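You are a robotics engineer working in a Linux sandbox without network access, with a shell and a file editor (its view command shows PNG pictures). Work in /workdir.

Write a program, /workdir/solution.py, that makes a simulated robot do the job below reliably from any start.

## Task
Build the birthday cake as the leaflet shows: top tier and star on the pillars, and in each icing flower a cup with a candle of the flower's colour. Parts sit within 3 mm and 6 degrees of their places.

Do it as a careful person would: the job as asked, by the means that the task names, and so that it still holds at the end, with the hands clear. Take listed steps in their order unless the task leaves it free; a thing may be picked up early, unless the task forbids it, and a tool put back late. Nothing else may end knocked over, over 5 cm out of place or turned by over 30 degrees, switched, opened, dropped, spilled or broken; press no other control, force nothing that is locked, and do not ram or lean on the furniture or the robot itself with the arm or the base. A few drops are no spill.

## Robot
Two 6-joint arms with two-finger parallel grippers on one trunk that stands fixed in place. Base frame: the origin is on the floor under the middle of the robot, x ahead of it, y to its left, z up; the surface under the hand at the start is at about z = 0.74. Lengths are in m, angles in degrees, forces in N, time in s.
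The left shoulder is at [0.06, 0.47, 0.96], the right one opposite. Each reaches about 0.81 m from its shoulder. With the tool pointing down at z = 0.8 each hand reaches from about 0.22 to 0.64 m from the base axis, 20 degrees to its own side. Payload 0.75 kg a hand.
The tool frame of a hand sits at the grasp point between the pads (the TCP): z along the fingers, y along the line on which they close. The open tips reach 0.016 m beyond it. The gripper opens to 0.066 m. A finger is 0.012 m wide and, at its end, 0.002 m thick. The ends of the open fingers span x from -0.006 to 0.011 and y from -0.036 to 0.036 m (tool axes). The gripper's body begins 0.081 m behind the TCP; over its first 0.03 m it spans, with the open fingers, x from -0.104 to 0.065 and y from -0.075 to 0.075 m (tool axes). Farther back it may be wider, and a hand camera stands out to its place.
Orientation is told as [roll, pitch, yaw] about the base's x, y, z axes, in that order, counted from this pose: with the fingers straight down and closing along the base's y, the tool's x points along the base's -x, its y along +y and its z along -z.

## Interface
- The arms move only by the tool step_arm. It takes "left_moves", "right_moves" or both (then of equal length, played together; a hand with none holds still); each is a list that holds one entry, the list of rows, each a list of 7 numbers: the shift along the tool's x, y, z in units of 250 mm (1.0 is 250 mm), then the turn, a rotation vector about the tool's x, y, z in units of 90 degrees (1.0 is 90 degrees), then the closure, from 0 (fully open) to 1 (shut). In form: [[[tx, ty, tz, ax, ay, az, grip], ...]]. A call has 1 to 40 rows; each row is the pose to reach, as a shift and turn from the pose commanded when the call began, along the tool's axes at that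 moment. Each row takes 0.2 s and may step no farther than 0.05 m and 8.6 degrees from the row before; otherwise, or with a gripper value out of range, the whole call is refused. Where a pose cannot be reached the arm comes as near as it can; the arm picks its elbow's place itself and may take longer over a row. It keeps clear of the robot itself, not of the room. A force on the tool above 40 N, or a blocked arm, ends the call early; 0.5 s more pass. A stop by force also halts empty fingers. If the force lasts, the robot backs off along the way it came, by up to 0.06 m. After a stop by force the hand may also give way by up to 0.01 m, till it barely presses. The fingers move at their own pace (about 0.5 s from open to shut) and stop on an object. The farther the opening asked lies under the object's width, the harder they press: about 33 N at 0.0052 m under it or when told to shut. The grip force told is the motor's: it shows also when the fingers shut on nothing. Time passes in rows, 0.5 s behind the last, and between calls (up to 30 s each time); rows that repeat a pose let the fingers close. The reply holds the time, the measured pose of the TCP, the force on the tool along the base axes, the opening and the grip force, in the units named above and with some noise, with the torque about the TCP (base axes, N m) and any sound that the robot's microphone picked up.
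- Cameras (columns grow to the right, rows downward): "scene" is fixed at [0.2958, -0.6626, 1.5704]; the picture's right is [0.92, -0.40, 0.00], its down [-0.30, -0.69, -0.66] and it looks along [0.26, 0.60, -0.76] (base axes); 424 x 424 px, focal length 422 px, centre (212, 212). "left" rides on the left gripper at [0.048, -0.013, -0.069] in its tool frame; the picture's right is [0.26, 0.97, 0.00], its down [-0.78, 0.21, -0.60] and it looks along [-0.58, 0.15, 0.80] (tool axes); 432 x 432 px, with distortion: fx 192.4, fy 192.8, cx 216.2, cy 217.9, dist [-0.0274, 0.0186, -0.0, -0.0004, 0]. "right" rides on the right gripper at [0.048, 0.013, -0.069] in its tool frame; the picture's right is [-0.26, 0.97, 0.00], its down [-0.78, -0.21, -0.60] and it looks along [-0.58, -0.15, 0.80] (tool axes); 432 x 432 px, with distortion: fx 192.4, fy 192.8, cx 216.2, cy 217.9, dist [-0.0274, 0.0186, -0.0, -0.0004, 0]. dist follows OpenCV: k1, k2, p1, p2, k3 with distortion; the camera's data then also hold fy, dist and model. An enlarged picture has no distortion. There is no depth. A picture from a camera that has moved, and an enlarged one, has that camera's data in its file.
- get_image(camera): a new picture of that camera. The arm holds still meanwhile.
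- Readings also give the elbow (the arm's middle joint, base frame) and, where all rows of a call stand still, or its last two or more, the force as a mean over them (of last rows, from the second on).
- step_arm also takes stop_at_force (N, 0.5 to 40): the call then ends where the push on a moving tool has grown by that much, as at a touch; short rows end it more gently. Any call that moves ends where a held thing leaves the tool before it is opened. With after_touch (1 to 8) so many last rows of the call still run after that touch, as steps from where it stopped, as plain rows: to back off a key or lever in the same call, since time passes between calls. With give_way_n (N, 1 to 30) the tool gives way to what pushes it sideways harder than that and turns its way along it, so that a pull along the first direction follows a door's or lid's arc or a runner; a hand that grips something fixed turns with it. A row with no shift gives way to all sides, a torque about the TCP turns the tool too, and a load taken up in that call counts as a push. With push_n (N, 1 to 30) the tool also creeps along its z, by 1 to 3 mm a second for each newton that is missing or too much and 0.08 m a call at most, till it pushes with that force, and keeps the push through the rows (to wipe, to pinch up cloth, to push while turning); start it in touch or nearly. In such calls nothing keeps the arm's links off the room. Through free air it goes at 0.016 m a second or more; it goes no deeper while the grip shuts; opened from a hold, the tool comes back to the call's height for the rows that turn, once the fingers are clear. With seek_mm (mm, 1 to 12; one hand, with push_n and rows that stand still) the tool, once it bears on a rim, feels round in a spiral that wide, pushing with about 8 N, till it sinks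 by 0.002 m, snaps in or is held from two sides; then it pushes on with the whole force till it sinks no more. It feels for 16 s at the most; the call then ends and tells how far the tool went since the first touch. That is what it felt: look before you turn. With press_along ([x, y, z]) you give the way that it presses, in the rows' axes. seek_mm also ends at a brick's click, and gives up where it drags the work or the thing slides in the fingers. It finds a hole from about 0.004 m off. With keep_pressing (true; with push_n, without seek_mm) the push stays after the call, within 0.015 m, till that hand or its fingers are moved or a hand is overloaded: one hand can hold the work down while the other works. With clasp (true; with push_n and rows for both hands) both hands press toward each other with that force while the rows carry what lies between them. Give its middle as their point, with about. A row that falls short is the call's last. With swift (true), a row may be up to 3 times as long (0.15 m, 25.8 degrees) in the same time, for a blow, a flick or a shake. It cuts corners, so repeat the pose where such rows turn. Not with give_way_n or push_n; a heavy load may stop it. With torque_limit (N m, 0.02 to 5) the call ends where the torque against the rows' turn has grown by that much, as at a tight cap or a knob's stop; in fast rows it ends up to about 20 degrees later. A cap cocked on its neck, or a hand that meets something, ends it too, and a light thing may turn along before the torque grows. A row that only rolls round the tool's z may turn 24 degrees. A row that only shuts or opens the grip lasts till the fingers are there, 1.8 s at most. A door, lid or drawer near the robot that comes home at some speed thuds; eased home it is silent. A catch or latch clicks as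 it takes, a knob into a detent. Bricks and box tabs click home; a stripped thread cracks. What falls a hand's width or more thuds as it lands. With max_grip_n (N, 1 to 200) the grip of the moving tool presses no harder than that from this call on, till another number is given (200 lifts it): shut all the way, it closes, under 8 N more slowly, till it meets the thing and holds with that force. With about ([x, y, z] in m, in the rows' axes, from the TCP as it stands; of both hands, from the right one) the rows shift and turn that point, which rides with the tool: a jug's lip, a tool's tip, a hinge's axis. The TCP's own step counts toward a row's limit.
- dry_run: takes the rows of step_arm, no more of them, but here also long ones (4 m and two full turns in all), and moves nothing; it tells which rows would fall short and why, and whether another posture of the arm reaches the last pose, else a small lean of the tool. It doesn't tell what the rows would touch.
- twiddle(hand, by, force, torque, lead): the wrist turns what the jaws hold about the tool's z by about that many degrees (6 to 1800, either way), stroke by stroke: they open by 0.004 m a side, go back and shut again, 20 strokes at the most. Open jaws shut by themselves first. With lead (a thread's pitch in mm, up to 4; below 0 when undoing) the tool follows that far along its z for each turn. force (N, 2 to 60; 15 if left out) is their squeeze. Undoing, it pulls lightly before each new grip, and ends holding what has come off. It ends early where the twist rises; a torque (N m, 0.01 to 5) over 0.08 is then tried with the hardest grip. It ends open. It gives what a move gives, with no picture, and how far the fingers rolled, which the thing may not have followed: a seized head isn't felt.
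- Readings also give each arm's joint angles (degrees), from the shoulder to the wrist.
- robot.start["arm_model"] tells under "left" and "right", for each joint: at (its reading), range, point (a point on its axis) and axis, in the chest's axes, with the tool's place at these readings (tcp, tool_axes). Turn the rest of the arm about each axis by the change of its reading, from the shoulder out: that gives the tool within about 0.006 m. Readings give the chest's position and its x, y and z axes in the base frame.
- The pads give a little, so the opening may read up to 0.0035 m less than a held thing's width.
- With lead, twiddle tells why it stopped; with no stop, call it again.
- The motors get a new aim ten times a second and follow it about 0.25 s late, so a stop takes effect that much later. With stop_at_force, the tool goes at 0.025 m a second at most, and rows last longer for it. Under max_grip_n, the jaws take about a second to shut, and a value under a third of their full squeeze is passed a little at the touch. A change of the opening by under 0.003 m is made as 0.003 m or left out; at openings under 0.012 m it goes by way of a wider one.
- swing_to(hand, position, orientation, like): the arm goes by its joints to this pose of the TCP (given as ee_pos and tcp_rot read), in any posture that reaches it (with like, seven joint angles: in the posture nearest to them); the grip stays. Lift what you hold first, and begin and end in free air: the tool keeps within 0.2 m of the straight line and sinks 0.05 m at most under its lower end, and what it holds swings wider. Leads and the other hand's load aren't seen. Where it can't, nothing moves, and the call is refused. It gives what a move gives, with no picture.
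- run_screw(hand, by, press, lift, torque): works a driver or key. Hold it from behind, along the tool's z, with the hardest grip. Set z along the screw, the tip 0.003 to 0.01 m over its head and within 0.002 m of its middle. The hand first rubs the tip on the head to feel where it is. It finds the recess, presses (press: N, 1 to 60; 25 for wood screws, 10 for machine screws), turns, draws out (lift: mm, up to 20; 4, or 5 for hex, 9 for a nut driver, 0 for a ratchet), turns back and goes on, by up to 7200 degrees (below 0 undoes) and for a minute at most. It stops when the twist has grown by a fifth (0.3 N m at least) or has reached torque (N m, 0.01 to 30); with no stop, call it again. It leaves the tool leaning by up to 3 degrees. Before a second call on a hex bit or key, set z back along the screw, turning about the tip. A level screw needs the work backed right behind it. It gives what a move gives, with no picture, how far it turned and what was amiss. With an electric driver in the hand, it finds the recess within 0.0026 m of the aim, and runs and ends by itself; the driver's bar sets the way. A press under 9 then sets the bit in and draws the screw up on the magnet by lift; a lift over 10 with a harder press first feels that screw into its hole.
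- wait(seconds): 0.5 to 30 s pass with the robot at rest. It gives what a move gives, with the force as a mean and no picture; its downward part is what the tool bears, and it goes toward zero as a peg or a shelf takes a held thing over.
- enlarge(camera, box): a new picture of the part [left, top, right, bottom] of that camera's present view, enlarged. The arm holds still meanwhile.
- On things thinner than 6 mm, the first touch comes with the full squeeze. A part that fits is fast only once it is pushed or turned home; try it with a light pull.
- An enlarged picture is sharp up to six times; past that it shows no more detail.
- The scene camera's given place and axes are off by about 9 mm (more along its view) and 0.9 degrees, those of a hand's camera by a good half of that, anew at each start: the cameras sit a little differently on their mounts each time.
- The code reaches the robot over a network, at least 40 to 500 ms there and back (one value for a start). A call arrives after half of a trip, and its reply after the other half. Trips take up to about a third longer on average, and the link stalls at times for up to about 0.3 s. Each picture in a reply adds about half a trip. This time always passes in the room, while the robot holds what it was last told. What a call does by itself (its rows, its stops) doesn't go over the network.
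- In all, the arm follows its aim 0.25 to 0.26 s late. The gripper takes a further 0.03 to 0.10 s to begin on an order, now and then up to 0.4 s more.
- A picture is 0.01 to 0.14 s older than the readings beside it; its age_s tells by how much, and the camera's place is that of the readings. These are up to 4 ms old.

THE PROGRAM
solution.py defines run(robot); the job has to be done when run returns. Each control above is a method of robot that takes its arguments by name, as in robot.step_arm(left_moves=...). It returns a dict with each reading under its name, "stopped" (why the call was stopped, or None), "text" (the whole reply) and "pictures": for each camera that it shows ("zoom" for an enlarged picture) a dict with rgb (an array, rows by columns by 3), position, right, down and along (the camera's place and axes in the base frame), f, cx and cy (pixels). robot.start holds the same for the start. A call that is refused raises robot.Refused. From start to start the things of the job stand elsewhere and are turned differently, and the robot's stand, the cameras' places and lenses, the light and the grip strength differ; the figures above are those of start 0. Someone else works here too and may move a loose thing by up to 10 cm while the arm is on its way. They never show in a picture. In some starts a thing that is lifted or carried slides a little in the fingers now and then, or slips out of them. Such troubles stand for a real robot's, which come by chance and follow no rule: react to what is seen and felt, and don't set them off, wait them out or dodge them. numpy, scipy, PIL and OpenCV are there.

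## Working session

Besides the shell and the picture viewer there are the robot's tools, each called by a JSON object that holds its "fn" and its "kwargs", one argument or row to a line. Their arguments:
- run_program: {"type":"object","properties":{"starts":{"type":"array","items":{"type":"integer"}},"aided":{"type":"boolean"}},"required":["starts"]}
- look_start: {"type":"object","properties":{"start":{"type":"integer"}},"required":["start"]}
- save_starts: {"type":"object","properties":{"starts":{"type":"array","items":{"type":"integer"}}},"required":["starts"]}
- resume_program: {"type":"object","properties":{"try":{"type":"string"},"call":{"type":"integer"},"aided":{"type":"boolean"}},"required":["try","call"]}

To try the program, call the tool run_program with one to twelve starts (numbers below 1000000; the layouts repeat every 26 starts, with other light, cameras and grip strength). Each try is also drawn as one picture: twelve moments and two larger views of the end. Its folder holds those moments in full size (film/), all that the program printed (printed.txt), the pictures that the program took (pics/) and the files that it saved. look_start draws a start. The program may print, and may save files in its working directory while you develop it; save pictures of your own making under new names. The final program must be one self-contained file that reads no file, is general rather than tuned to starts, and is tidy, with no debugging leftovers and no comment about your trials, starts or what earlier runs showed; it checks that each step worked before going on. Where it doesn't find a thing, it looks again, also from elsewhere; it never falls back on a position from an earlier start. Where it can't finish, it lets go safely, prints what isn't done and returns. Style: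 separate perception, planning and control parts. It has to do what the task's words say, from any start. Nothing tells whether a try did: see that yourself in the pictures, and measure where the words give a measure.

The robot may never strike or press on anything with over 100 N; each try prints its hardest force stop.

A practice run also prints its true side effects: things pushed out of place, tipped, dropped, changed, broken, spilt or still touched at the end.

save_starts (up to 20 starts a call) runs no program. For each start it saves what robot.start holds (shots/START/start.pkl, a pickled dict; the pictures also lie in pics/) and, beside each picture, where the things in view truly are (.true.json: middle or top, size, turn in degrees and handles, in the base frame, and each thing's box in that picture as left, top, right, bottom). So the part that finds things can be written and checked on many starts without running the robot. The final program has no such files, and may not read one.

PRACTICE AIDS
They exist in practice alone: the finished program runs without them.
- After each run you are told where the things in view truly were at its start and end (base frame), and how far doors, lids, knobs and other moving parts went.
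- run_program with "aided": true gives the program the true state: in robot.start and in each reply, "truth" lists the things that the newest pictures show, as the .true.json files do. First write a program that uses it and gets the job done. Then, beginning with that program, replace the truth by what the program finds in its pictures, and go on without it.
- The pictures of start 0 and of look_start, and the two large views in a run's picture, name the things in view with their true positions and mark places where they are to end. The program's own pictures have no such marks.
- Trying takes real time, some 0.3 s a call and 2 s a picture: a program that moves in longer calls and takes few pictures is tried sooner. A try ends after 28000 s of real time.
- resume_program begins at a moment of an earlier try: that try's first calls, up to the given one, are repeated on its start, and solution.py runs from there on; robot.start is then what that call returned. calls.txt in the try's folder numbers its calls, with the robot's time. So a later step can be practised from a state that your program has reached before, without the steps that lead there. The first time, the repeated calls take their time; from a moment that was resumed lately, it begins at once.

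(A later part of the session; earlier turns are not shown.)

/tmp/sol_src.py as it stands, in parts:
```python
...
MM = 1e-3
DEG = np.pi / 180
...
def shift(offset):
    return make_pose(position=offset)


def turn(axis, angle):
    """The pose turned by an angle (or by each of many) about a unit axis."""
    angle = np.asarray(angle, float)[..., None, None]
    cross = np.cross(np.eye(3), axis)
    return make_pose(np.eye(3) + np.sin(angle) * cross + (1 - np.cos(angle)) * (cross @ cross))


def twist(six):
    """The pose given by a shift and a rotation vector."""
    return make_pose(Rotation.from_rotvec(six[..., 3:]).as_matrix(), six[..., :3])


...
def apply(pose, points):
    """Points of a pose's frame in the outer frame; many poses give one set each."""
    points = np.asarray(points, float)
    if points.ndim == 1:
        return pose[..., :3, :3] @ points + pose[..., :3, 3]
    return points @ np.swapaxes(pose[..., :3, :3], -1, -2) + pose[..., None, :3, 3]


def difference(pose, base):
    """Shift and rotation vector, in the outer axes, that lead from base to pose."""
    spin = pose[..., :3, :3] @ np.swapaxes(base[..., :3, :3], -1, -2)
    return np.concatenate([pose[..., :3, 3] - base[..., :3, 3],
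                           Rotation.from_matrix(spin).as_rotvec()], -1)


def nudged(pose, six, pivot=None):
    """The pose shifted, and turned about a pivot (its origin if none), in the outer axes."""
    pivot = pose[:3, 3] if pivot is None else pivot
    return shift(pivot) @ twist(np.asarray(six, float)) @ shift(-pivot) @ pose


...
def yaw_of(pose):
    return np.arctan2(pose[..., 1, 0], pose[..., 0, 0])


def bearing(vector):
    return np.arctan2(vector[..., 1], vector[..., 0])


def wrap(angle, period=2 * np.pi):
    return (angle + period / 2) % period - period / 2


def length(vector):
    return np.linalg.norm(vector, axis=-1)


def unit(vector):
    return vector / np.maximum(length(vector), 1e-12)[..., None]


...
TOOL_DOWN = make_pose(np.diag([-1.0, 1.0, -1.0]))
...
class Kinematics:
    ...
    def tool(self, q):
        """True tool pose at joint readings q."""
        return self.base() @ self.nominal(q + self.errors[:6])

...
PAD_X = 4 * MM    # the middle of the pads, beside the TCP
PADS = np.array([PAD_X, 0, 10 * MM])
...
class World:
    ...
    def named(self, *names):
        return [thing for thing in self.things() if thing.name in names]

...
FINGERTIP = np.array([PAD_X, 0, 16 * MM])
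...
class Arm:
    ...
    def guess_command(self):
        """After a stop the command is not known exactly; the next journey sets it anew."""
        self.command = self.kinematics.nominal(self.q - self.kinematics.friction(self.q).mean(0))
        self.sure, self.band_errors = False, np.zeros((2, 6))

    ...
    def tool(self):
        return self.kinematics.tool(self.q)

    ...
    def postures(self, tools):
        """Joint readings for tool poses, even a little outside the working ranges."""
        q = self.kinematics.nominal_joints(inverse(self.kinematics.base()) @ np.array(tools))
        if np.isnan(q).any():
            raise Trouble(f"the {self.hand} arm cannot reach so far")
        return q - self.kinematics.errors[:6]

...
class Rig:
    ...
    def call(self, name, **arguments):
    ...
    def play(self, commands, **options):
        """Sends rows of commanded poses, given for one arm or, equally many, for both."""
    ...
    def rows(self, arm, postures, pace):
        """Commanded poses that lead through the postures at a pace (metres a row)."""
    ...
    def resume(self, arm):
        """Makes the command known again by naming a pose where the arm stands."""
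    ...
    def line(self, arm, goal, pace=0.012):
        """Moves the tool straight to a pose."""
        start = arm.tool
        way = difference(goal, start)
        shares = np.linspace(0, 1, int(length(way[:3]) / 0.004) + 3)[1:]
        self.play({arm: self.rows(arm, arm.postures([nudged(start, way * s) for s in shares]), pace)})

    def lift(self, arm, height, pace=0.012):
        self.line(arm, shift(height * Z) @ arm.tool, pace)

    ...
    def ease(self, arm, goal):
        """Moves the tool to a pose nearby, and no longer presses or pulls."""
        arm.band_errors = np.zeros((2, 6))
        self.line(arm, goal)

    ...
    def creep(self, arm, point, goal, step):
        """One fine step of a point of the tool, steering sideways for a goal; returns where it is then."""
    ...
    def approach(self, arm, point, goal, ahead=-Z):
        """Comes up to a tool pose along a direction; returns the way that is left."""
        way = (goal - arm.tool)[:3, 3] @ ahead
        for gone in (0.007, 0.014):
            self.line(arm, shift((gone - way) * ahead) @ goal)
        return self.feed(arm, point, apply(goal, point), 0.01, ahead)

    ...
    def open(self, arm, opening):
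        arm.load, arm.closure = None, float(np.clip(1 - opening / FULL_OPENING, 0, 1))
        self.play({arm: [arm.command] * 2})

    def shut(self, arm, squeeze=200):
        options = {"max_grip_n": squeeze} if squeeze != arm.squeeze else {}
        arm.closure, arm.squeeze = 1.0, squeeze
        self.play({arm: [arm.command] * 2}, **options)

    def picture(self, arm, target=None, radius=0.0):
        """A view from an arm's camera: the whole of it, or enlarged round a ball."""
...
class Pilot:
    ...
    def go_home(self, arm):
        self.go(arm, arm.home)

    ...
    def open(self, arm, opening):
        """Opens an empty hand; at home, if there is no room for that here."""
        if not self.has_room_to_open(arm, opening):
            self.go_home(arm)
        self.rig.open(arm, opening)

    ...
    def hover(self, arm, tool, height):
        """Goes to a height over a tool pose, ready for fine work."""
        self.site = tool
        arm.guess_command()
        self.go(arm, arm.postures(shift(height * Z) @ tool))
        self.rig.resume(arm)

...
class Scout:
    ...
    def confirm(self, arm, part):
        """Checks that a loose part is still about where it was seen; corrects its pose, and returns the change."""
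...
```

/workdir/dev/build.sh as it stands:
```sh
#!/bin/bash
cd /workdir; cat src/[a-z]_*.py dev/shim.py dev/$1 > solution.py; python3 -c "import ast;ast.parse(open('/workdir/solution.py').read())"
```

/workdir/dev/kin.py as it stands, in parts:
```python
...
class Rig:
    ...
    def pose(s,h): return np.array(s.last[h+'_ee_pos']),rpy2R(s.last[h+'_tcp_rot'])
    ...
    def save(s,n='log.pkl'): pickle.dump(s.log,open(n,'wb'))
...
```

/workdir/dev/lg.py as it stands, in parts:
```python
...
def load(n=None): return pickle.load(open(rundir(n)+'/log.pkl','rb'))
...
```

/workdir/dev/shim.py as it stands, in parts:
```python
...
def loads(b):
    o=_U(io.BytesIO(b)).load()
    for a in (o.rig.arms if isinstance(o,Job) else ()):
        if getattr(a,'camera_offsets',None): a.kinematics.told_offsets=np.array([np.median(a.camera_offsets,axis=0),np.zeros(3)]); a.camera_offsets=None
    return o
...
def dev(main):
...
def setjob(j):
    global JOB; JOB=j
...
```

{"fn": "resume_program", "kwargs": {
  "try": "033_start49",
  "call": 368,
  "aided": true
}}

```text
start 49: the program ran to its end; ended at 610 s after 73 calls; force stops 0; side effects: none; picture: runs/057_start49/film.png
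truly, at the start (base frame, m): iced birthday cake middle [0.537, 0.003, 0.781], turned -150.0 degrees; spiked pillar middle [0.463, -0.226, 0.789], turned -89.0 degrees; spiked pillar middle [0.523, -0.225, 0.789], turned -89.0 degrees; spiked pillar middle [0.463, -0.281, 0.789], turned -89.0 degrees; spiked pillar middle [0.523, -0.28, 0.789], turned -89.0 degrees; separator plate middle [0.638, -0.253, 0.774], turned -89.0 degrees; small top tier middle [0.52, -0.357, 0.784], turned -89.0 degrees; gold star topper middle [0.67, -0.353, 0.774], turned -89.0 degrees; pink striped candle middle [0.562, 0.356, 0.773], turned -85.0 degrees; candle cup middle [0.685, 0.367, 0.747], turned 163.0 degrees; blue striped candle middle [0.633, 0.296, 0.773], turned -85.0 degrees; candle cup middle [0.437, 0.407, 0.747], turned 107.0 degrees; yellow striped candle middle [0.573, 0.226, 0.773], turned -85.0 degrees; candle cup middle [0.366, 0.263, 0.747], turned -130.0 degrees; pink striped candle middle [0.638, 0.232, 0.773], turned -85.0 degrees; candle cup middle [0.479, 0.281, 0.76], turned -95.0 degrees
truly, at the end (base frame, m): iced birthday cake middle [0.537, 0.004, 0.781], turned -150.0 degrees; spiked pillar middle [0.547, 0.039, 0.832], turned 51.0 degrees; spiked pillar middle [0.573, -0.006, 0.832], turned 51.0 degrees; spiked pillar middle [0.527, -0.032, 0.832], turned 118.0 degrees; spiked pillar middle [0.502, 0.013, 0.832], turned 89.0 degrees; separator plate middle [0.638, -0.253, 0.774], turned -89.0 degrees; small top tier middle [0.519, -0.357, 0.784], turned -89.0 degrees; gold star topper middle [0.669, -0.353, 0.774], turned -89.0 degrees; candle cup middle [0.587, 0.478, 0.747], turned -124.0 degrees; pink striped candle middle [0.57, 0.369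, 0.773], turned -77.0 degrees; blue striped candle middle [0.631, 0.299, 0.773], turned -91.0 degrees; candle cup middle [0.441, 0.433, 0.747], turned 75.0 degrees; candle cup middle [0.366, 0.263, 0.747], turned -130.0 degrees; candle cup middle [0.477, 0.309, 0.76], turned -118.0 degrees; blue striped candle middle [0.566, 0.304, 0.773], turned -95.0 degrees; candle cup middle [0.711, 0.324, 0.747], turned 175.0 degrees
73])
#   back [-1.9 11.8  4.2] 0.0134 ([12.8, -8.1, -11.7], [0.38, 0.36, 0.15]) ([0.479, 0.31, 0.76], 5, -105.0, [0.561, 0.241, 0.773])
# after ([0.477, 0.309, 0.76], 3, -110.0, [0.56, 0.239, 0.773])

calls 73 pics 22 sim 610 real 60 in calls 60
```

```bash
cd /workdir; grep -a "^#\|Error" runs/057_start49/full.txt | cut -c1-200
```

```text
# 0 [ 1.2 -0.5 -0.5] 0.0128 ([5.4, -2.8, 4.7], [0.24, 0.32, 0.13]) ([0.479, 0.281, 0.76], 0, -97.0, [0.568, 0.291, 0.773])
#   tilted [1.4 1.8 0.1] 0.0182 ([-15.4, 11.3, 4.1], [-0.22, -0.25, 0.12]) ([0.48, 0.279, 0.76], 5, -96.0, [0.569, 0.288, 0.773])
#   back [-1.7  5.6  1.5] 0.0131 ([15.6, -9.2, -9.1], [0.15, 0.29, -0.16]) ([0.477, 0.287, 0.761], 7, -108.0, [0.566, 0.293, 0.773])
# after ([0.478, 0.287, 0.76], 5, -109.0, [0.566, 0.294, 0.773])
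# 1 [-2.  -0.6 -1.3] 0.0131 ([-0.1, 0.2, 6.3], [0.2, 0.27, -0.21]) ([0.479, 0.287, 0.76], 4, -106.0, [0.566, 0.293, 0.773])
#   tilted [-0.3 -0.7  0.5] 0.0182 ([-14.1, 9.4, 4.1], [-0.2, 0.16, -0.21]) ([0.48, 0.283, 0.76], 3, -106.0, [0.567, 0.29, 0.773])
#   back [-5.1  3.3 -0.1] 0.0112 ([16.2, -10.3, -11.7], [0.4, 0.29, -0.07]) ([0.48, 0.291, 0.761], 5, -104.0, [0.567, 0.296, 0.773])
# after ([0.48, 0.291, 0.76], 5, -103.0, [0.567, 0.297, 0.773])
# 2 [ 0.8 -0.2 -0.6] 0.0125 ([4.5, -2.6, 3.4], [0.3, 0.27, -0.07]) ([0.48, 0.291, 0.76], 5, -103.0, [0.567, 0.297, 0.773])
#   tilted [ 0.8  0.9 -0.2] 0.0182 ([-14.6, 9.3, 3.7], [-0.26, -0.22, 0.19]) ([0.481, 0.288, 0.761], 7, -99.0, [0.568, 0.294, 0.773])
#   back [-1.7  3.9  3. ] 0.0131 ([16.5, -8.2, -11.5], [0.38, 0.11, -0.18]) ([0.481, 0.296, 0.761], 9, -108.0, [0.568, 0.301, 0.773])
# after ([0.48, 0.297, 0.76], 7, -103.0, [0.568, 0.302, 0.773])
# 3 [-1.1 -0.  -1.3] 0.0134 ([-17.5, 10.4, 3.6], [0.41, -0.18, 0.02]) ([0.48, 0.298, 0.76], 8, -99.0, [0.567, 0.302, 0.773])
#   tilted [0.8 2.2 0.2] 0.0179 ([-18.8, 11.9, 7.9], [0.21, 0.09, 0.17]) ([0.481, 0.296, 0.761], 9, -100.0, [0.568, 0.362, 0.773])
#   back [-1.9 11.8  4.2] 0.0134 ([12.8, -8.1, -11.7], [0.38, 0.36, 0.15]) ([0.479, 0.31, 0.76], 5, -105.0, [0.561, 0.241, 0.773])
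# after ([0.477, 0.309, 0.76], 3, -110.0, [0.56, 0.239, 0.773])
```

```bash
cd /workdir; sed -i 's/^STROKES=.*/STROKES=[32,32,32,32]; HEADING=90; H0=0*MM; LEVER=10*MM/' dev/x15.py; dev/build.sh x15.py
```

```text
(no output)
```

{"fn": "resume_program", "kwargs": {
  "try": "033_start49",
  "call": 368,
  "aided": true
}}

```text
start 49: the program ran to its end; ended at 618 s after 73 calls; force stops 1, the hardest at 40 N; side effects: none; picture: runs/058_start49/film.png
truly, at the start (base frame, m): iced birthday cake middle [0.537, 0.003, 0.781], turned -150.0 degrees; spiked pillar middle [0.463, -0.226, 0.789], turned -89.0 degrees; spiked pillar middle [0.523, -0.225, 0.789], turned -89.0 degrees; spiked pillar middle [0.463, -0.281, 0.789], turned -89.0 degrees; spiked pillar middle [0.523, -0.28, 0.789], turned -89.0 degrees; separator plate middle [0.638, -0.253, 0.774], turned -89.0 degrees; small top tier middle [0.52, -0.357, 0.784], turned -89.0 degrees; gold star topper middle [0.67, -0.353, 0.774], turned -89.0 degrees; pink striped candle middle [0.562, 0.356, 0.773], turned -85.0 degrees; candle cup middle [0.685, 0.367, 0.747], turned 163.0 degrees; blue striped candle middle [0.633, 0.296, 0.773], turned -85.0 degrees; candle cup middle [0.437, 0.407, 0.747], turned 107.0 degrees; yellow striped candle middle [0.573, 0.226, 0.773], turned -85.0 degrees; candle cup middle [0.366, 0.263, 0.747], turned -130.0 degrees; pink striped candle middle [0.638, 0.232, 0.773], turned -85.0 degrees; candle cup middle [0.479, 0.281, 0.76], turned -95.0 degrees
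truly, at the end (base frame, m): iced birthday cake middle [0.537, 0.004, 0.781], turned -150.0 degrees; spiked pillar middle [0.547, 0.039, 0.832], turned 51.0 degrees; spiked pillar middle [0.573, -0.006, 0.832], turned 51.0 degrees; spiked pillar middle [0.527, -0.032, 0.832], turned 118.0 degrees; spiked pillar middle [0.502, 0.013, 0.832], turned 89.0 degrees; separator plate middle [0.638, -0.253, 0.774], turned -89.0 degrees; small top tier middle [0.519, -0.357, 0.784], turned -89.0 degrees; gold star topper middle [0.669, -0.353, 0.774], turned -89.0 degrees; pink striped candle middle [0.569, 0.371, 0.773], turned -91.0 degrees; blue striped candle middle [0.632, 0.306, 0.773], turned -94.0 degrees; candle cup middle [0.366, 0.263, 0.747], turned -130.0 degrees; candle cup middle [0.482, 0.304, 0.764], turned -101.0 degrees; blue striped candle middle [0.568, 0.306, 0.773], turned -98.0 degrees; candle cup middle [0.711, 0.324, 0.747], turned 175.0 degrees; yellow striped candle middle [0.634, 0.371, 0.773], turned -86.0 degrees; pink candle board middle [0.533, 0.307, 0.75], turned -91.0 degrees
): the force on the tool passed its limit at 40 N (the readings are from after the stop); the commanded pose is now the measured one
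# after ([0.482, 0.304, 0.764], 31, -102.0, [0.567, 0.242, 0.773])

calls 73 pics 19 sim 618 real 70 in calls 69
```

```bash
cd /workdir; grep -a "^#\|Error" runs/058_start49/full.txt | cut -c1-200
```

```text
# 0 [ 1.1 -0.3 -0.2] 0.0128 ([2.5, -0.5, 4.1], [0.1, -0.01, 0.05]) ([0.479, 0.282, 0.76], 0, -98.0, [0.568, 0.291, 0.773])
#   tilted [ 0.4  1.  -0.1] 0.0163 ([10.7, -3.6, -8.6], [-0.29, 0.31, 0.23]) ([0.477, 0.284, 0.76], 14, -96.0, [0.562, 0.357, 0.773])
#   back [6.5 1.9 5.5] 0.0144 ([-13.9, 7.2, 1.4], [-0.05, 0.5, 0.13]) ([0.486, 0.285, 0.761], 1, -104.0, [0.575, 0.289, 0.773])
# after ([0.485, 0.284, 0.76], 1, -102.0, [0.571, 0.355, 0.773])
# 1 [-0.1 -0.5 -0.1] 0.0128 ([1.0, -0.2, 8.0], [0.22, 0.24, -0.19]) ([0.485, 0.284, 0.759], 1, -107.0, [0.573, 0.29, 0.773])
#   tilted [-1.4 -0.5 -0.4] 0.0131 ([7.0, -5.2, -12.2], [-0.03, 0.5, 0.02]) ([0.482, 0.288, 0.762], 31, -104.0, [0.567, 0.361, 0.773])
# the arm was stopped: stopped in row 6 (left hand): the held thing left the tool; the commanded pose is now the measured one
# after ([0.487, 0.3, 0.764], 30, -105.0, [0.571, 0.371, 0.773])
# 2 [ 1.5 -0.8  0.5] 0.0128 ([-6.7, 3.7, 2.1], [-0.05, -0.35, -0.19]) ([0.488, 0.301, 0.766], 4, -107.0, [0.568, 0.306, 0.773])
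#   tilted [-0.3  2.9 -2.1] 0.0134 ([10.4, -4.0, -10.9], [0.12, 0.21, 0.41]) ([0.483, 0.304, 0.765], 23, -101.0, [0.565, 0.373, 0.773])
#   back [1.5 1.9 2.7] 0.0131 ([-14.9, 5.1, 2.2], [0.16, -0.1, -0.21]) ([0.489, 0.303, 0.766], 2, -108.0, [0.569, 0.307, 0.773])
# after ([0.483, 0.303, 0.765], 5, -101.0, [0.567, 0.372, 0.773])
# 3 [-0.  -1.8 -0.2] 0.0131 ([-9.3, 1.0, 4.9], [-0.02, -0.09, -0.06]) ([0.482, 0.303, 0.764], 3, -107.0, [0.57, 0.307, 0.773])
# the arm was stopped: stopped in row 8 (left hand): the force on the tool passed its limit at 40 N (the readings are from after the stop); the commanded pose is now the measured one
# after ([0.482, 0.304, 0.764], 31, -102.0, [0.567, 0.242, 0.773])
```

```bash
cd /workdir; cat > dev/x15.py <<'E'
def main(robot):
    r=pickle.load(open(f'/workdir/runs/033_start49/rec.pkl','rb')); job=loads([m for m in r['marks'] if m[1]=='move' and m[0]==368][-1][2]); job.rig.robot=robot; setjob(job)
    rig,w=job.rig,job.world; arm=rig.arms[0]; part=min(w.loose,key=lambda p:length(p.centre-[.479,.282,.76])); board=min(w.named('board'),key=lambda b:length(b.centre-part.centre))
    def cup():
        rig.picture(arm); t=min((t for t in robot.truth if 'cup' in t['name']),key=lambda t:length(t['centre']-part.centre))
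        return t['centre'],t['tilt'],round(13.6*np.cos(t['tilt']*DEG).item()-(t['centre'][2]-.7597)*1000,1)
    def F(): return next((l['reply']['left_force']) for l in robot.log[::-1] if 'left_force' in l['reply'])
    job.pilot.go_home(rig.arms[1]); rig.open(arm,44*MM)
    d=apply(turn(Z,yaw_of(board.pose)+HEADING*DEG),X); yaw=wrap(bearing(d)-np.pi/2,np.pi); axis=np.cross(Z,d); off=None
    grasp=turn(Z,yaw)@TOOL_DOWN@shift(-PAD_X*X-16*MM*Z)
    job.pilot.hover(arm,shift(part.pose[:3,3])@grasp,part.kind.rise); job.scout.confirm(arm,part); off=part.pose[:3,3]-cup()[0]; level=part.pose[2,3]
    for k,(amp,h0,lever) in enumerate(STROKES):
      try:
        c=cup(); th=c[1]*DEG; o=np.r_[(c[0]+off)[:2],level]-d*8*MM*np.sin(th)
        goal=shift(o+h0*MM*Z)@grasp
        rig.line(arm,shift(0.032*Z)@goal)
        left=rig.approach(arm,PADS,goal); rig.shut(arm); c=cup(); print('\n#',k,len(robot.log),(difference(arm.tool,goal)[:3]/MM).round(1),round(arm.held_down/MM,1),arm.opening,F(),c); start=arm.tool
        depth=c[2]*MM; pivot=apply(arm.tool,FINGERTIP)*[1,1,0]+level*Z+lever*MM*d
        for a0,a1 in((0,amp/2),(amp/2,amp)):
            poses=[shift(min(h0,0)*MM*Z)@nudged(start,np.r_[0,0,0,axis*a*DEG],pivot) for a in np.linspace(a0,a1,5)[1:]]
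            rig.play({arm:rig.rows(arm,arm.postures(poses),0.02)}); print('#   tilted',(difference(arm.tool,poses[-1])[:3]/MM).round(1),round(arm.held_down/MM,1),arm.opening,F(),cup() if a0 else '')
      except Trouble as e: print('#',e); rig.resume(arm)
      rig.open(arm,44*MM); rig.line(arm,shift(0.025*Z)@arm.tool); c=cup(); print('# after',len(robot.log),c)
      if c[1]>75 or c[2]<0: break
STROKES=[(30,2,8),(30,2,8),(28,-3,8),(28,-3,8),(28,-3,8)]; HEADING=90
run=dev(main)
E
dev/build.sh x15.py
```

```text
(no output)
```

{"fn": "resume_program", "kwargs": {
  "try": "033_start49",
  "call": 368,
  "aided": true
}}

```text
start 49: the program ran to its end; ended at 631 s after 91 calls; force stops 1, the hardest at 40 N; side effects: none; picture: runs/059_start49/film.png
truly, at the start (base frame, m): iced birthday cake middle [0.537, 0.003, 0.781], turned -150.0 degrees; spiked pillar middle [0.463, -0.226, 0.789], turned -89.0 degrees; spiked pillar middle [0.523, -0.225, 0.789], turned -89.0 degrees; spiked pillar middle [0.463, -0.281, 0.789], turned -89.0 degrees; spiked pillar middle [0.523, -0.28, 0.789], turned -89.0 degrees; separator plate middle [0.638, -0.253, 0.774], turned -89.0 degrees; small top tier middle [0.52, -0.357, 0.784], turned -89.0 degrees; gold star topper middle [0.67, -0.353, 0.774], turned -89.0 degrees; pink striped candle middle [0.562, 0.356, 0.773], turned -85.0 degrees; candle cup middle [0.685, 0.367, 0.747], turned 163.0 degrees; blue striped candle middle [0.633, 0.296, 0.773], turned -85.0 degrees; candle cup middle [0.437, 0.407, 0.747], turned 107.0 degrees; yellow striped candle middle [0.573, 0.226, 0.773], turned -85.0 degrees; candle cup middle [0.366, 0.263, 0.747], turned -130.0 degrees; pink striped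 candle middle [0.638, 0.232, 0.773], turned -85.0 degrees; candle cup middle [0.479, 0.281, 0.76], turned -95.0 degrees
truly, at the end (base frame, m): iced birthday cake middle [0.537, 0.004, 0.781], turned -150.0 degrees; spiked pillar middle [0.547, 0.039, 0.832], turned 51.0 degrees; spiked pillar middle [0.573, -0.006, 0.832], turned 51.0 degrees; spiked pillar middle [0.527, -0.032, 0.832], turned 118.0 degrees; spiked pillar middle [0.502, 0.013, 0.832], turned 89.0 degrees; separator plate middle [0.638, -0.253, 0.774], turned -89.0 degrees; small top tier middle [0.519, -0.357, 0.784], turned -89.0 degrees; gold star topper middle [0.669, -0.353, 0.774], turned -89.0 degrees; pink striped candle middle [0.541, 0.356, 0.773], turned -98.0 degrees; candle cup middle [0.685, 0.367, 0.747], turned 163.0 degrees; blue striped candle middle [0.61, 0.294, 0.773], turned -102.0 degrees; yellow striped candle middle [0.548, 0.226, 0.773], turned -102.0 degrees; candle cup middle [0.36, 0.262, 0.747], turned -148.0 degrees; candle cup middle [0.474, 0.284, 0.76], turned -113.0 degrees; blue striped candle middle [0.545, 0.291, 0.773], turned -102.0 degrees; candle cup middle [0.711, 0.324, 0.747], turned 175.0 degrees
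 1, 14.3)
#   tilted [ 0.8 -0.   3.6] -0.1 0.0147 [13.1, -5.6, -2.8] 
#   tilted [1.1 0.4 4.6] 0.4 0.0163 [7.3, -3.8, -2.3] ([0.473, 0.285, 0.76], 12, 13.0)
# after 91 ([0.474, 0.284, 0.76], 1, 13.3)

calls 91 pics 21 sim 631 real 82 in calls 81
```

```bash
cd /workdir; grep -a "^#\|Error" runs/059_start49/full.txt | cut -c1-200
```

```text
# 0 17 [ 0.3 -0.6  0.1] -0.0 0.0128 [-10.4, 4.9, 3.5] ([0.479, 0.281, 0.76], 1, 13.3)
#   tilted [-1.6  0.2 -2.8] 2.2 0.0134 [12.8, -4.6, -6.7] 
#   tilted [-1.8  0.7 -2.2] 2.3 0.0131 [13.5, -6.2, -4.4] ([0.475, 0.285, 0.762], 28, 9.7)
# after 23 ([0.47, 0.283, 0.763], 30, 8.5)
# 1 33 [ 0.5 -0.5 -0.4] 0.0 0.0141 [0.0, -0.7, 2.8] ([0.476, 0.285, 0.765], 11, 8.1)
#   tilted [-0.1  1.5 -2.2] 2.2 0.0134 [15.5, -6.3, -9.4] 
# the arm was stopped: stopped in row 4 (left hand): the force on the tool passed its limit at 40 N (the readings are from after the stop); the commanded pose is now the measured one
# after 39 ([0.463, 0.289, 0.765], 21, 7.4)
# 2 50 [ 3.9 -1.3  2.4] -2.7 0.0128 [-6.3, 3.1, 5.6] ([0.47, 0.288, 0.763], 1, 10.3)
#   tilted [ 0.9 -2.2  2.8] -1.2 0.0131 [13.3, -5.9, -5.1] 
#   tilted [ 1.5 -2.5  3.4] -1.3 0.0134 [6.5, -7.4, -3.6] ([0.471, 0.287, 0.762], 29, 9.6)
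# after 56 ([0.466, 0.286, 0.763], 27, 8.8)
# 3 67 [ 2.6 -2.6  2.7] -5.0 0.0131 [1.0, -1.1, 8.0] ([0.472, 0.284, 0.762], 2, 11.3)
#   tilted [ 0.9 -2.6  2.9] -0.5 0.0131 [16.4, -1.0, -1.4] 
#   tilted [ 0.9 -2.6  3.5] -0.2 0.0134 [9.9, -5.2, -8.9] ([0.473, 0.285, 0.762], 26, 9.9)
# after 73 ([0.47, 0.285, 0.761], 7, 12.2)
# 4 85 [ 2.2 -0.7  2.1] -3.7 0.0128 [6.0, -2.3, 11.5] ([0.473, 0.285, 0.759], 1, 14.3)
#   tilted [ 0.8 -0.   3.6] -0.1 0.0147 [13.1, -5.6, -2.8] 
#   tilted [1.1 0.4 4.6] 0.4 0.0163 [7.3, -3.8, -2.3] ([0.473, 0.285, 0.76], 12, 13.0)
# after 91 ([0.474, 0.284, 0.76], 1, 13.3)
```

```bash
cd /workdir; grep -n "get_image\|enlarge" runs/059_start49/calls.txt | tail -22 | head -6 | cut -c1-100; cat > dev/x16.py <<'E'
def main(robot):
    r=pickle.load(open(f'/workdir/runs/033_start49/rec.pkl','rb')); job=loads([m for m in r['marks'] if m[1]=='move' and m[0]==368][-1][2]); job.rig.robot=robot; setjob(job)
    rig,w=job.rig,job.world; arm=rig.arms[0]; part=min(w.loose,key=lambda p:length(p.centre-[.479,.282,.76])); board=min(w.named('board'),key=lambda b:length(b.centre-part.centre))
    def cup():
        rig.picture(arm); t=min((t for t in robot.truth if 'cup' in t['name']),key=lambda t:length(t['centre']-part.centre))
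        return t['centre'],t['tilt'],round(13.6*np.cos(t['tilt']*DEG).item()-(t['centre'][2]-.7597)*1000,1)
    def F(): return next((l['reply']['left_force']) for l in robot.log[::-1] if 'left_force' in l['reply'])
    job.pilot.go_home(rig.arms[1]); rig.open(arm,30*MM)
    d=apply(turn(Z,yaw_of(board.pose)+HEADING*DEG),X); yaw=wrap(bearing(d)-np.pi/2,np.pi); axis=np.cross(Z,d); off=None
    grasp=turn(Z,yaw)@TOOL_DOWN@shift(-PAD_X*X-16*MM*Z)
    job.pilot.hover(arm,shift(part.pose[:3,3])@grasp,part.kind.rise); job.scout.confirm(arm,part); off=part.pose[:3,3]-cup()[0]; level=part.pose[2,3]
    for k,(amp,h0,lever) in enumerate(STROKES):
      try:
        c=cup(); th=c[1]*DEG; o=np.r_[(c[0]+off)[:2],level]-d*8*MM*np.sin(th)
        goal=shift(o+h0*MM*Z)@grasp
        rig.line(arm,shift(0.032*Z)@goal)
        left=rig.approach(arm,PADS,goal); rig.shut(arm); c=cup(); print('\n#',k,len(robot.log),(difference(arm.tool,goal)[:3]/MM).round(1),round(arm.held_down/MM,1),arm.opening,F(),c); start=arm.tool
        depth=c[2]*MM; pivot=apply(arm.tool,FINGERTIP)*[1,1,0]+level*Z+lever*MM*d
        for a0,a1 in((0,amp/2),(amp/2,amp)):
            poses=[nudged(start,np.r_[0,0,0,axis*a*DEG],pivot) for a in np.linspace(a0,a1,5)[1:]]
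            rig.play({arm:rig.rows(arm,arm.postures(poses),0.02)}); print('#   tilted',(difference(arm.tool,poses[-1])[:3]/MM).round(1),round(arm.held_down/MM,1),arm.opening,F(),cup() if a0 else '')
      except Trouble as e: print('#',e); rig.resume(arm)
      rig.open(arm,30*MM); rig.line(arm,arm.tool@shift(-0.025*Z)); c=cup(); print('# after',len(robot.log),c)
      if c[1]>25: break
    rig.shut(arm); th=c[1]*DEG; o=c[0]+off; up=np.cos(th)*Z+np.sin(th)*d; mouth=o+15*MM*up+AHEAD*d
    goal=shift(mouth)@grasp; rig.line(arm,shift(0.02*Z)@goal); rig.picture(arm,mouth,0.025)
    rig.approach(arm,FINGERTIP,goal); rig.picture(arm,mouth,0.025); print('\n# at mouth',len(robot.log),(difference(arm.tool,goal)[:3]/MM).round(1),F(),cup())
    way=unit(d*np.cos(SLOPE)-Z*np.sin(SLOPE))
    try:
      for n in range(14):
        here=rig.creep(arm,FINGERTIP,mouth+0.03*way,2.5*MM*way); c=cup(); print('#  ',round((here-mouth)@d/MM,1),round((here-mouth)[2]/MM,1),round(arm.held_down/MM,1),F(),c)
        if c[1]>75 or here[2]<level+2*MM or F()[2]>32: break
    except Trouble as e: print('#',e); rig.resume(arm)
    rig.ease(arm,arm.tool); rig.lift(arm,0.03); rig.picture(arm,mouth,0.025); print('# end',cup())
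STROKES=[(32,2,8)]*3; HEADING=90; AHEAD=1.5*MM; SLOPE=55*DEG
run=dev(main)
E
dev/build.sh x16.py
```

```text
368:368 544.6 s enlarge
374:374 554.8 s enlarge
375:375 555.0 s get_image
376:376 555.2 s get_image
385:385 562.9 s get_image
388:388 565.7 s get_image
```

{"fn": "resume_program", "kwargs": {
  "try": "033_start49",
  "call": 368,
  "aided": true
}}

```text
start 49: the program ran to its end; ended at 586 s after 50 calls; force stops 0; side effects: none; picture: runs/060_start49/film.png
truly, at the start (base frame, m): iced birthday cake middle [0.537, 0.003, 0.781], turned -150.0 degrees; spiked pillar middle [0.463, -0.226, 0.789], turned -89.0 degrees; spiked pillar middle [0.523, -0.225, 0.789], turned -89.0 degrees; spiked pillar middle [0.463, -0.281, 0.789], turned -89.0 degrees; spiked pillar middle [0.523, -0.28, 0.789], turned -89.0 degrees; separator plate middle [0.638, -0.253, 0.774], turned -89.0 degrees; small top tier middle [0.52, -0.357, 0.784], turned -89.0 degrees; gold star topper middle [0.67, -0.353, 0.774], turned -89.0 degrees; pink striped candle middle [0.562, 0.356, 0.773], turned -85.0 degrees; candle cup middle [0.685, 0.367, 0.747], turned 163.0 degrees; blue striped candle middle [0.633, 0.296, 0.773], turned -85.0 degrees; candle cup middle [0.437, 0.407, 0.747], turned 107.0 degrees; yellow striped candle middle [0.573, 0.226, 0.773], turned -85.0 degrees; candle cup middle [0.366, 0.263, 0.747], turned -130.0 degrees; pink striped candle middle [0.638, 0.232, 0.773], turned -85.0 degrees; candle cup middle [0.479, 0.281, 0.76], turned -95.0 degrees
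truly, at the end (base frame, m): iced birthday cake middle [0.537, 0.004, 0.781], turned -150.0 degrees; spiked pillar middle [0.547, 0.039, 0.832], turned 51.0 degrees; spiked pillar middle [0.573, -0.006, 0.832], turned 51.0 degrees; spiked pillar middle [0.527, -0.032, 0.832], turned 118.0 degrees; spiked pillar middle [0.502, 0.013, 0.832], turned 89.0 degrees; separator plate middle [0.638, -0.253, 0.774], turned -89.0 degrees; small top tier middle [0.519, -0.357, 0.784], turned -89.0 degrees; gold star topper middle [0.669, -0.353, 0.774], turned -89.0 degrees; blue striped candle middle [0.628, 0.299, 0.773], turned -87.0 degrees; candle cup middle [0.366, 0.263, 0.747], turned -130.0 degrees; pink striped candle middle [0.634, 0.234, 0.773], turned -87.0 degrees; candle cup middle [0.485, 0.284, 0.765], turned -101.0 degrees; blue striped candle middle [0.563, 0.293, 0.773], turned -87.0 degrees; pink candle board middle [0.529, 0.29, 0.75], turned -85.0 degrees
284, 0.765], 31, 6.4)
#   9.3 -13.1 -0.1 [4.1, -0.9, 4.2] ([0.483, 0.284, 0.765], 31, 6.4)
#   10.8 -15.5 -0.1 [3.6, -1.6, 4.5] ([0.483, 0.284, 0.765], 31, 6.4)
# end ([0.485, 0.284, 0.765], 31, 6.4)

calls 50 pics 18 sim 585 real 34 in calls 33
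```

```bash
cd /workdir; grep -a "^#\|Error" runs/060_start49/full.txt | cut -c1-200
```

```text
# 0 17 [ 1.2 -0.3 -1. ] 0.0 0.0131 [0.7, -0.5, 11.2] ([0.48, 0.28, 0.759], 1, 14.3)
#   tilted [-0.5 -0.7 -1.2] 1.6 0.0134 [14.1, -8.6, -7.9] 
#   tilted [-1.1  0.2 -1.2] 1.0 0.0131 [11.0, -7.6, -6.5] ([0.478, 0.284, 0.762], 29, 9.6)
# after 23 ([0.476, 0.283, 0.763], 29, 8.6)
# at mouth 31 [0.6 1.1 0.6] [3.6, -2.3, 4.8] ([0.479, 0.284, 0.764], 30, 7.5)
#   0.6 -1.6 -0.3 [3.6, -1.5, 5.3] ([0.48, 0.284, 0.764], 30, 7.5)
#   2.5 -3.8 -0.2 [5.1, -1.7, 3.9] ([0.481, 0.284, 0.764], 32, 7.2)
#   3.8 -5.9 -0.3 [3.7, -1.9, 5.9] ([0.481, 0.284, 0.764], 32, 7.2)
#   5.4 -8.5 -0.1 [3.8, -1.6, 5.2] ([0.482, 0.284, 0.764], 31, 7.4)
#   7.3 -10.5 -0.0 [3.3, -0.5, 4.5] ([0.482, 0.284, 0.765], 31, 6.4)
#   9.3 -13.1 -0.1 [4.1, -0.9, 4.2] ([0.483, 0.284, 0.765], 31, 6.4)
#   10.8 -15.5 -0.1 [3.6, -1.6, 4.5] ([0.483, 0.284, 0.765], 31, 6.4)
# end ([0.485, 0.284, 0.765], 31, 6.4)
```

```bash
cd /workdir; tail -2 runs/060_start49/calls.txt; cat > dev/x17.py <<'E'
def main(robot):
    for n in range(10):
        robot.wait(seconds=8); robot.get_image(camera='left'); T=robot.truth
        t=min((t for t in T if 'cup' in t['name']),key=lambda t:length(np.subtract(t['centre'],[.479,.282,.76]))); print('#',t['centre'],t['tilt'],t['yaw'],[t['centre'] for t in T if 'board' in t['name']])
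run=dev(main)
E
dev/build.sh x17.py
```

```text
417 585.4 s enlarge
418 585.6 s get_image
```

{"fn": "resume_program", "kwargs": {
  "try": "060_start49",
  "call": 418,
  "aided": true
}}

```text
start 49: the program ran to its end; ended at 674 s after 20 calls; force stops 0; side effects: none; picture: runs/061_start49/film.png
truly, at the start (base frame, m): iced birthday cake middle [0.537, 0.003, 0.781], turned -150.0 degrees; spiked pillar middle [0.463, -0.226, 0.789], turned -89.0 degrees; spiked pillar middle [0.523, -0.225, 0.789], turned -89.0 degrees; spiked pillar middle [0.463, -0.281, 0.789], turned -89.0 degrees; spiked pillar middle [0.523, -0.28, 0.789], turned -89.0 degrees; separator plate middle [0.638, -0.253, 0.774], turned -89.0 degrees; small top tier middle [0.52, -0.357, 0.784], turned -89.0 degrees; gold star topper middle [0.67, -0.353, 0.774], turned -89.0 degrees; pink striped candle middle [0.562, 0.356, 0.773], turned -85.0 degrees; candle cup middle [0.685, 0.367, 0.747], turned 163.0 degrees; blue striped candle middle [0.633, 0.296, 0.773], turned -85.0 degrees; candle cup middle [0.437, 0.407, 0.747], turned 107.0 degrees; yellow striped candle middle [0.573, 0.226, 0.773], turned -85.0 degrees; candle cup middle [0.366, 0.263, 0.747], turned -130.0 degrees; pink striped candle middle [0.638, 0.232, 0.773], turned -85.0 degrees; candle cup middle [0.479, 0.281, 0.76], turned -95.0 degrees
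truly, at the end (base frame, m): iced birthday cake middle [0.537, 0.004, 0.781], turned -150.0 degrees; spiked pillar middle [0.547, 0.039, 0.832], turned 51.0 degrees; spiked pillar middle [0.573, -0.006, 0.832], turned 51.0 degrees; spiked pillar middle [0.527, -0.032, 0.832], turned 118.0 degrees; spiked pillar middle [0.502, 0.013, 0.832], turned 89.0 degrees; separator plate middle [0.638, -0.253, 0.774], turned -89.0 degrees; small top tier middle [0.519, -0.357, 0.784], turned -89.0 degrees; gold star topper middle [0.669, -0.353, 0.774], turned -89.0 degrees; pink striped candle middle [0.558, 0.358, 0.773], turned -86.0 degrees; blue striped candle middle [0.628, 0.299, 0.773], turned -87.0 degrees; yellow striped candle middle [0.569, 0.229, 0.773], turned -89.0 degrees; candle cup middle [0.366, 0.263, 0.747], turned -130.0 degrees; pink striped candle middle [0.634, 0.234, 0.773], turned -87.0 degrees; candle cup middle [0.486, 0.283, 0.766], turned -101.0 degrees; blue striped candle middle [0.563, 0.293, 0.773], turned -87.0 degrees; pink candle board middle [0.529, 0.29, 0.75], turned -85.0 degrees
28 -101.0 [[0.529, 0.29, 0.75]]
# [0.486, 0.283, 0.766] 28 -101.0 [[0.529, 0.29, 0.75]]
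# [0.486, 0.283, 0.766] 28 -101.0 [[0.529, 0.29, 0.75]]
# [0.486, 0.283, 0.766] 28 -101.0 [[0.529, 0.29, 0.75]]

calls 20 pics 10 sim 673 real 32 in calls 32
```

```bash
cd /workdir; grep -a "^#\|Error" runs/061_start49/full.txt | cut -c1-200; ls runs/060_start49/pics | grep zoom.png
```

```text
# [0.486, 0.283, 0.766] 28 -101.0 [[0.529, 0.29, 0.75]]
# [0.486, 0.283, 0.766] 28 -101.0 [[0.529, 0.29, 0.75]]
# [0.486, 0.283, 0.766] 28 -101.0 [[0.529, 0.29, 0.75]]
# [0.486, 0.283, 0.766] 28 -101.0 [[0.529, 0.29, 0.75]]
# [0.486, 0.283, 0.766] 28 -101.0 [[0.529, 0.29, 0.75]]
# [0.486, 0.283, 0.766] 28 -101.0 [[0.529, 0.29, 0.75]]
# [0.486, 0.283, 0.766] 28 -101.0 [[0.529, 0.29, 0.75]]
# [0.486, 0.283, 0.766] 28 -101.0 [[0.529, 0.29, 0.75]]
# [0.486, 0.283, 0.766] 28 -101.0 [[0.529, 0.29, 0.75]]
# [0.486, 0.283, 0.766] 28 -101.0 [[0.529, 0.29, 0.75]]
412_zoom.png
418_zoom.png
438_zoom.png
444_zoom.png
462_zoom.png
```

```bash
cd /workdir; python3 - <<'E'
from PIL import Image
import glob
f=[f'runs/060_start49/pics/{n}_zoom.png' for n in (418,438,444,462)]
I=Image.new('RGB',(1600,400))
for i,p in enumerate(f): I.paste(Image.open(p).resize((400,400)),(400*i,0))
I.save('pics/o.png')
E
```

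```text
(no output)
```

View /workdir/pics/o.png

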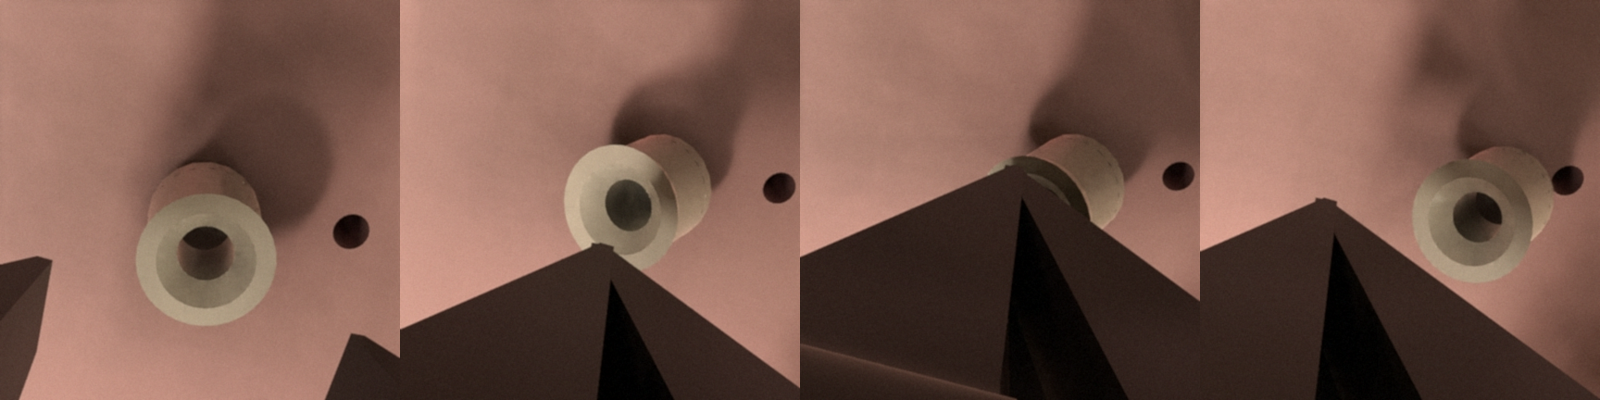

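```bash
cd /workdir; cat > dev/x17.py <<'E'
def main(robot):
    r=pickle.load(open(f'/workdir/runs/033_start49/rec.pkl','rb')); job=loads([m for m in r['marks'] if m[1]=='move' and m[0]==368][-1][2]); job.rig.robot=robot; setjob(job)
    rig,w=job.rig,job.world; arm=rig.arms[0]; part=min(w.loose,key=lambda p:length(p.centre-[.479,.282,.76])); board=min(w.named('board'),key=lambda b:length(b.centre-part.centre))
    def cup():
        rig.picture(arm); t=min((t for t in robot.truth if 'cup' in t['name']),key=lambda t:length(t['centre']-part.centre))
        return t['centre'],t['tilt'],round(13.6*np.cos(t['tilt']*DEG).item()-(t['centre'][2]-.7597)*1000,1)
    def F(): return next((l['reply']['left_force']) for l in robot.log[::-1] if 'left_force' in l['reply'])
    rig.call('wait',seconds=10)
    for a in rig.arms: a.guess_command(); rig.resume(a)
    rig.open(arm,30*MM)
    d=apply(turn(Z,yaw_of(board.pose)+90*DEG),X); yaw=wrap(bearing(d)-np.pi/2,np.pi); axis=np.cross(Z,d); off=part.pose[:3,3]-[.479,.281,.76]
    c=cup(); o=c[0]+off; th=c[1]*DEG
    goal=shift(o)@twist(np.r_[0,0,0,axis*th])@shift(2*MM*Z)@turn(Z,yaw)@TOOL_DOWN@shift(-PAD_X*X-16*MM*Z); ahead=goal[:3,2]
    rig.line(arm,shift(-0.03*ahead)@goal); rig.approach(arm,PADS,goal,ahead); rig.shut(arm); print('\n#',arm.opening,F(),cup()); start=arm.tool
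    try:
      for n in range(6):
        rig.line(arm,shift(-ahead*((start-arm.tool)[:3,3]@ahead+3*MM))@start); print('#  ',(difference(arm.tool,start)[:3]/MM).round(1),round(arm.held_down/MM,1),arm.opening,F(),cup())
    except Trouble as e: print('#',e); rig.resume(arm)
    print('# end',cup())
run=dev(main)
E
dev/build.sh x17.py
```

```text
(no output)
```

{"fn": "resume_program", "kwargs": {
  "try": "060_start49",
  "call": 418,
  "aided": true
}}

```text
start 49: the program ran to its end; ended at 618 s after 31 calls; force stops 0; side effects: none; picture: runs/062_start49/film.png
truly, at the start (base frame, m): iced birthday cake middle [0.537, 0.003, 0.781], turned -150.0 degrees; spiked pillar middle [0.463, -0.226, 0.789], turned -89.0 degrees; spiked pillar middle [0.523, -0.225, 0.789], turned -89.0 degrees; spiked pillar middle [0.463, -0.281, 0.789], turned -89.0 degrees; spiked pillar middle [0.523, -0.28, 0.789], turned -89.0 degrees; separator plate middle [0.638, -0.253, 0.774], turned -89.0 degrees; small top tier middle [0.52, -0.357, 0.784], turned -89.0 degrees; gold star topper middle [0.67, -0.353, 0.774], turned -89.0 degrees; pink striped candle middle [0.562, 0.356, 0.773], turned -85.0 degrees; candle cup middle [0.685, 0.367, 0.747], turned 163.0 degrees; blue striped candle middle [0.633, 0.296, 0.773], turned -85.0 degrees; candle cup middle [0.437, 0.407, 0.747], turned 107.0 degrees; yellow striped candle middle [0.573, 0.226, 0.773], turned -85.0 degrees; candle cup middle [0.366, 0.263, 0.747], turned -130.0 degrees; pink striped candle middle [0.638, 0.232, 0.773], turned -85.0 degrees; candle cup middle [0.479, 0.281, 0.76], turned -95.0 degrees
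truly, at the end (base frame, m): iced birthday cake middle [0.537, 0.004, 0.781], turned -150.0 degrees; spiked pillar middle [0.547, 0.039, 0.832], turned 51.0 degrees; spiked pillar middle [0.573, -0.006, 0.832], turned 51.0 degrees; spiked pillar middle [0.527, -0.032, 0.832], turned 118.0 degrees; spiked pillar middle [0.502, 0.013, 0.832], turned 89.0 degrees; separator plate middle [0.638, -0.253, 0.774], turned -89.0 degrees; small top tier middle [0.519, -0.357, 0.784], turned -89.0 degrees; gold star topper middle [0.669, -0.353, 0.774], turned -89.0 degrees; pink striped candle middle [0.558, 0.358, 0.773], turned -83.0 degrees; candle cup middle [0.685, 0.367, 0.747], turned 163.0 degrees; blue striped candle middle [0.628, 0.299, 0.773], turned -87.0 degrees; candle cup middle [0.366, 0.263, 0.747], turned -130.0 degrees; pink striped candle middle [0.634, 0.234, 0.773], turned -87.0 degrees; candle cup middle [0.56, 0.374, 0.767], turned -108.0 degrees; blue striped candle middle [0.563, 0.293, 0.773], turned -87.0 degrees; candle cup middle [0.711, 0.324, 0.747], turned 175.0 degrees
 [-8.1 -0.4 12.7] 0.3 0.0 [8.7, -6.3, -9.0] ([0.366, 0.263, 0.747], 86, 13.6)
#   [-8.2 -0.6 15.8] 0.8 0.0 [11.5, -5.7, -8.4] ([0.366, 0.263, 0.747], 86, 13.6)
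# end ([0.366, 0.263, 0.747], 86, 13.6)

calls 31 pics 9 sim 618 real 21 in calls 20
```

```bash
cd /workdir; grep -a "^#\|Error" runs/062_start49/full.txt | cut -c1-200
```

```text
# 0.0 [2.8, -3.1, 5.2] ([0.366, 0.263, 0.747], 86, 13.6)
#   [-2.3  1.2  0.5] 1.1 0.0 [11.3, -4.7, -9.9] ([0.366, 0.263, 0.747], 86, 13.6)
#   [-3.1 -0.4  4.5] 0.0 0.0 [11.1, -6.2, -8.9] ([0.366, 0.263, 0.747], 86, 13.6)
#   [-3.4  0.6  7.6] 0.6 0.0 [11.3, -4.2, -9.2] ([0.366, 0.263, 0.747], 86, 13.6)
#   [-6.8 -0.4  9.4] 0.9 0.0 [10.8, -5.6, -9.8] ([0.366, 0.263, 0.747], 86, 13.6)
#   [-8.1 -0.4 12.7] 0.3 0.0 [8.7, -6.3, -9.0] ([0.366, 0.263, 0.747], 86, 13.6)
#   [-8.2 -0.6 15.8] 0.8 0.0 [11.5, -5.7, -8.4] ([0.366, 0.263, 0.747], 86, 13.6)
# end ([0.366, 0.263, 0.747], 86, 13.6)
```

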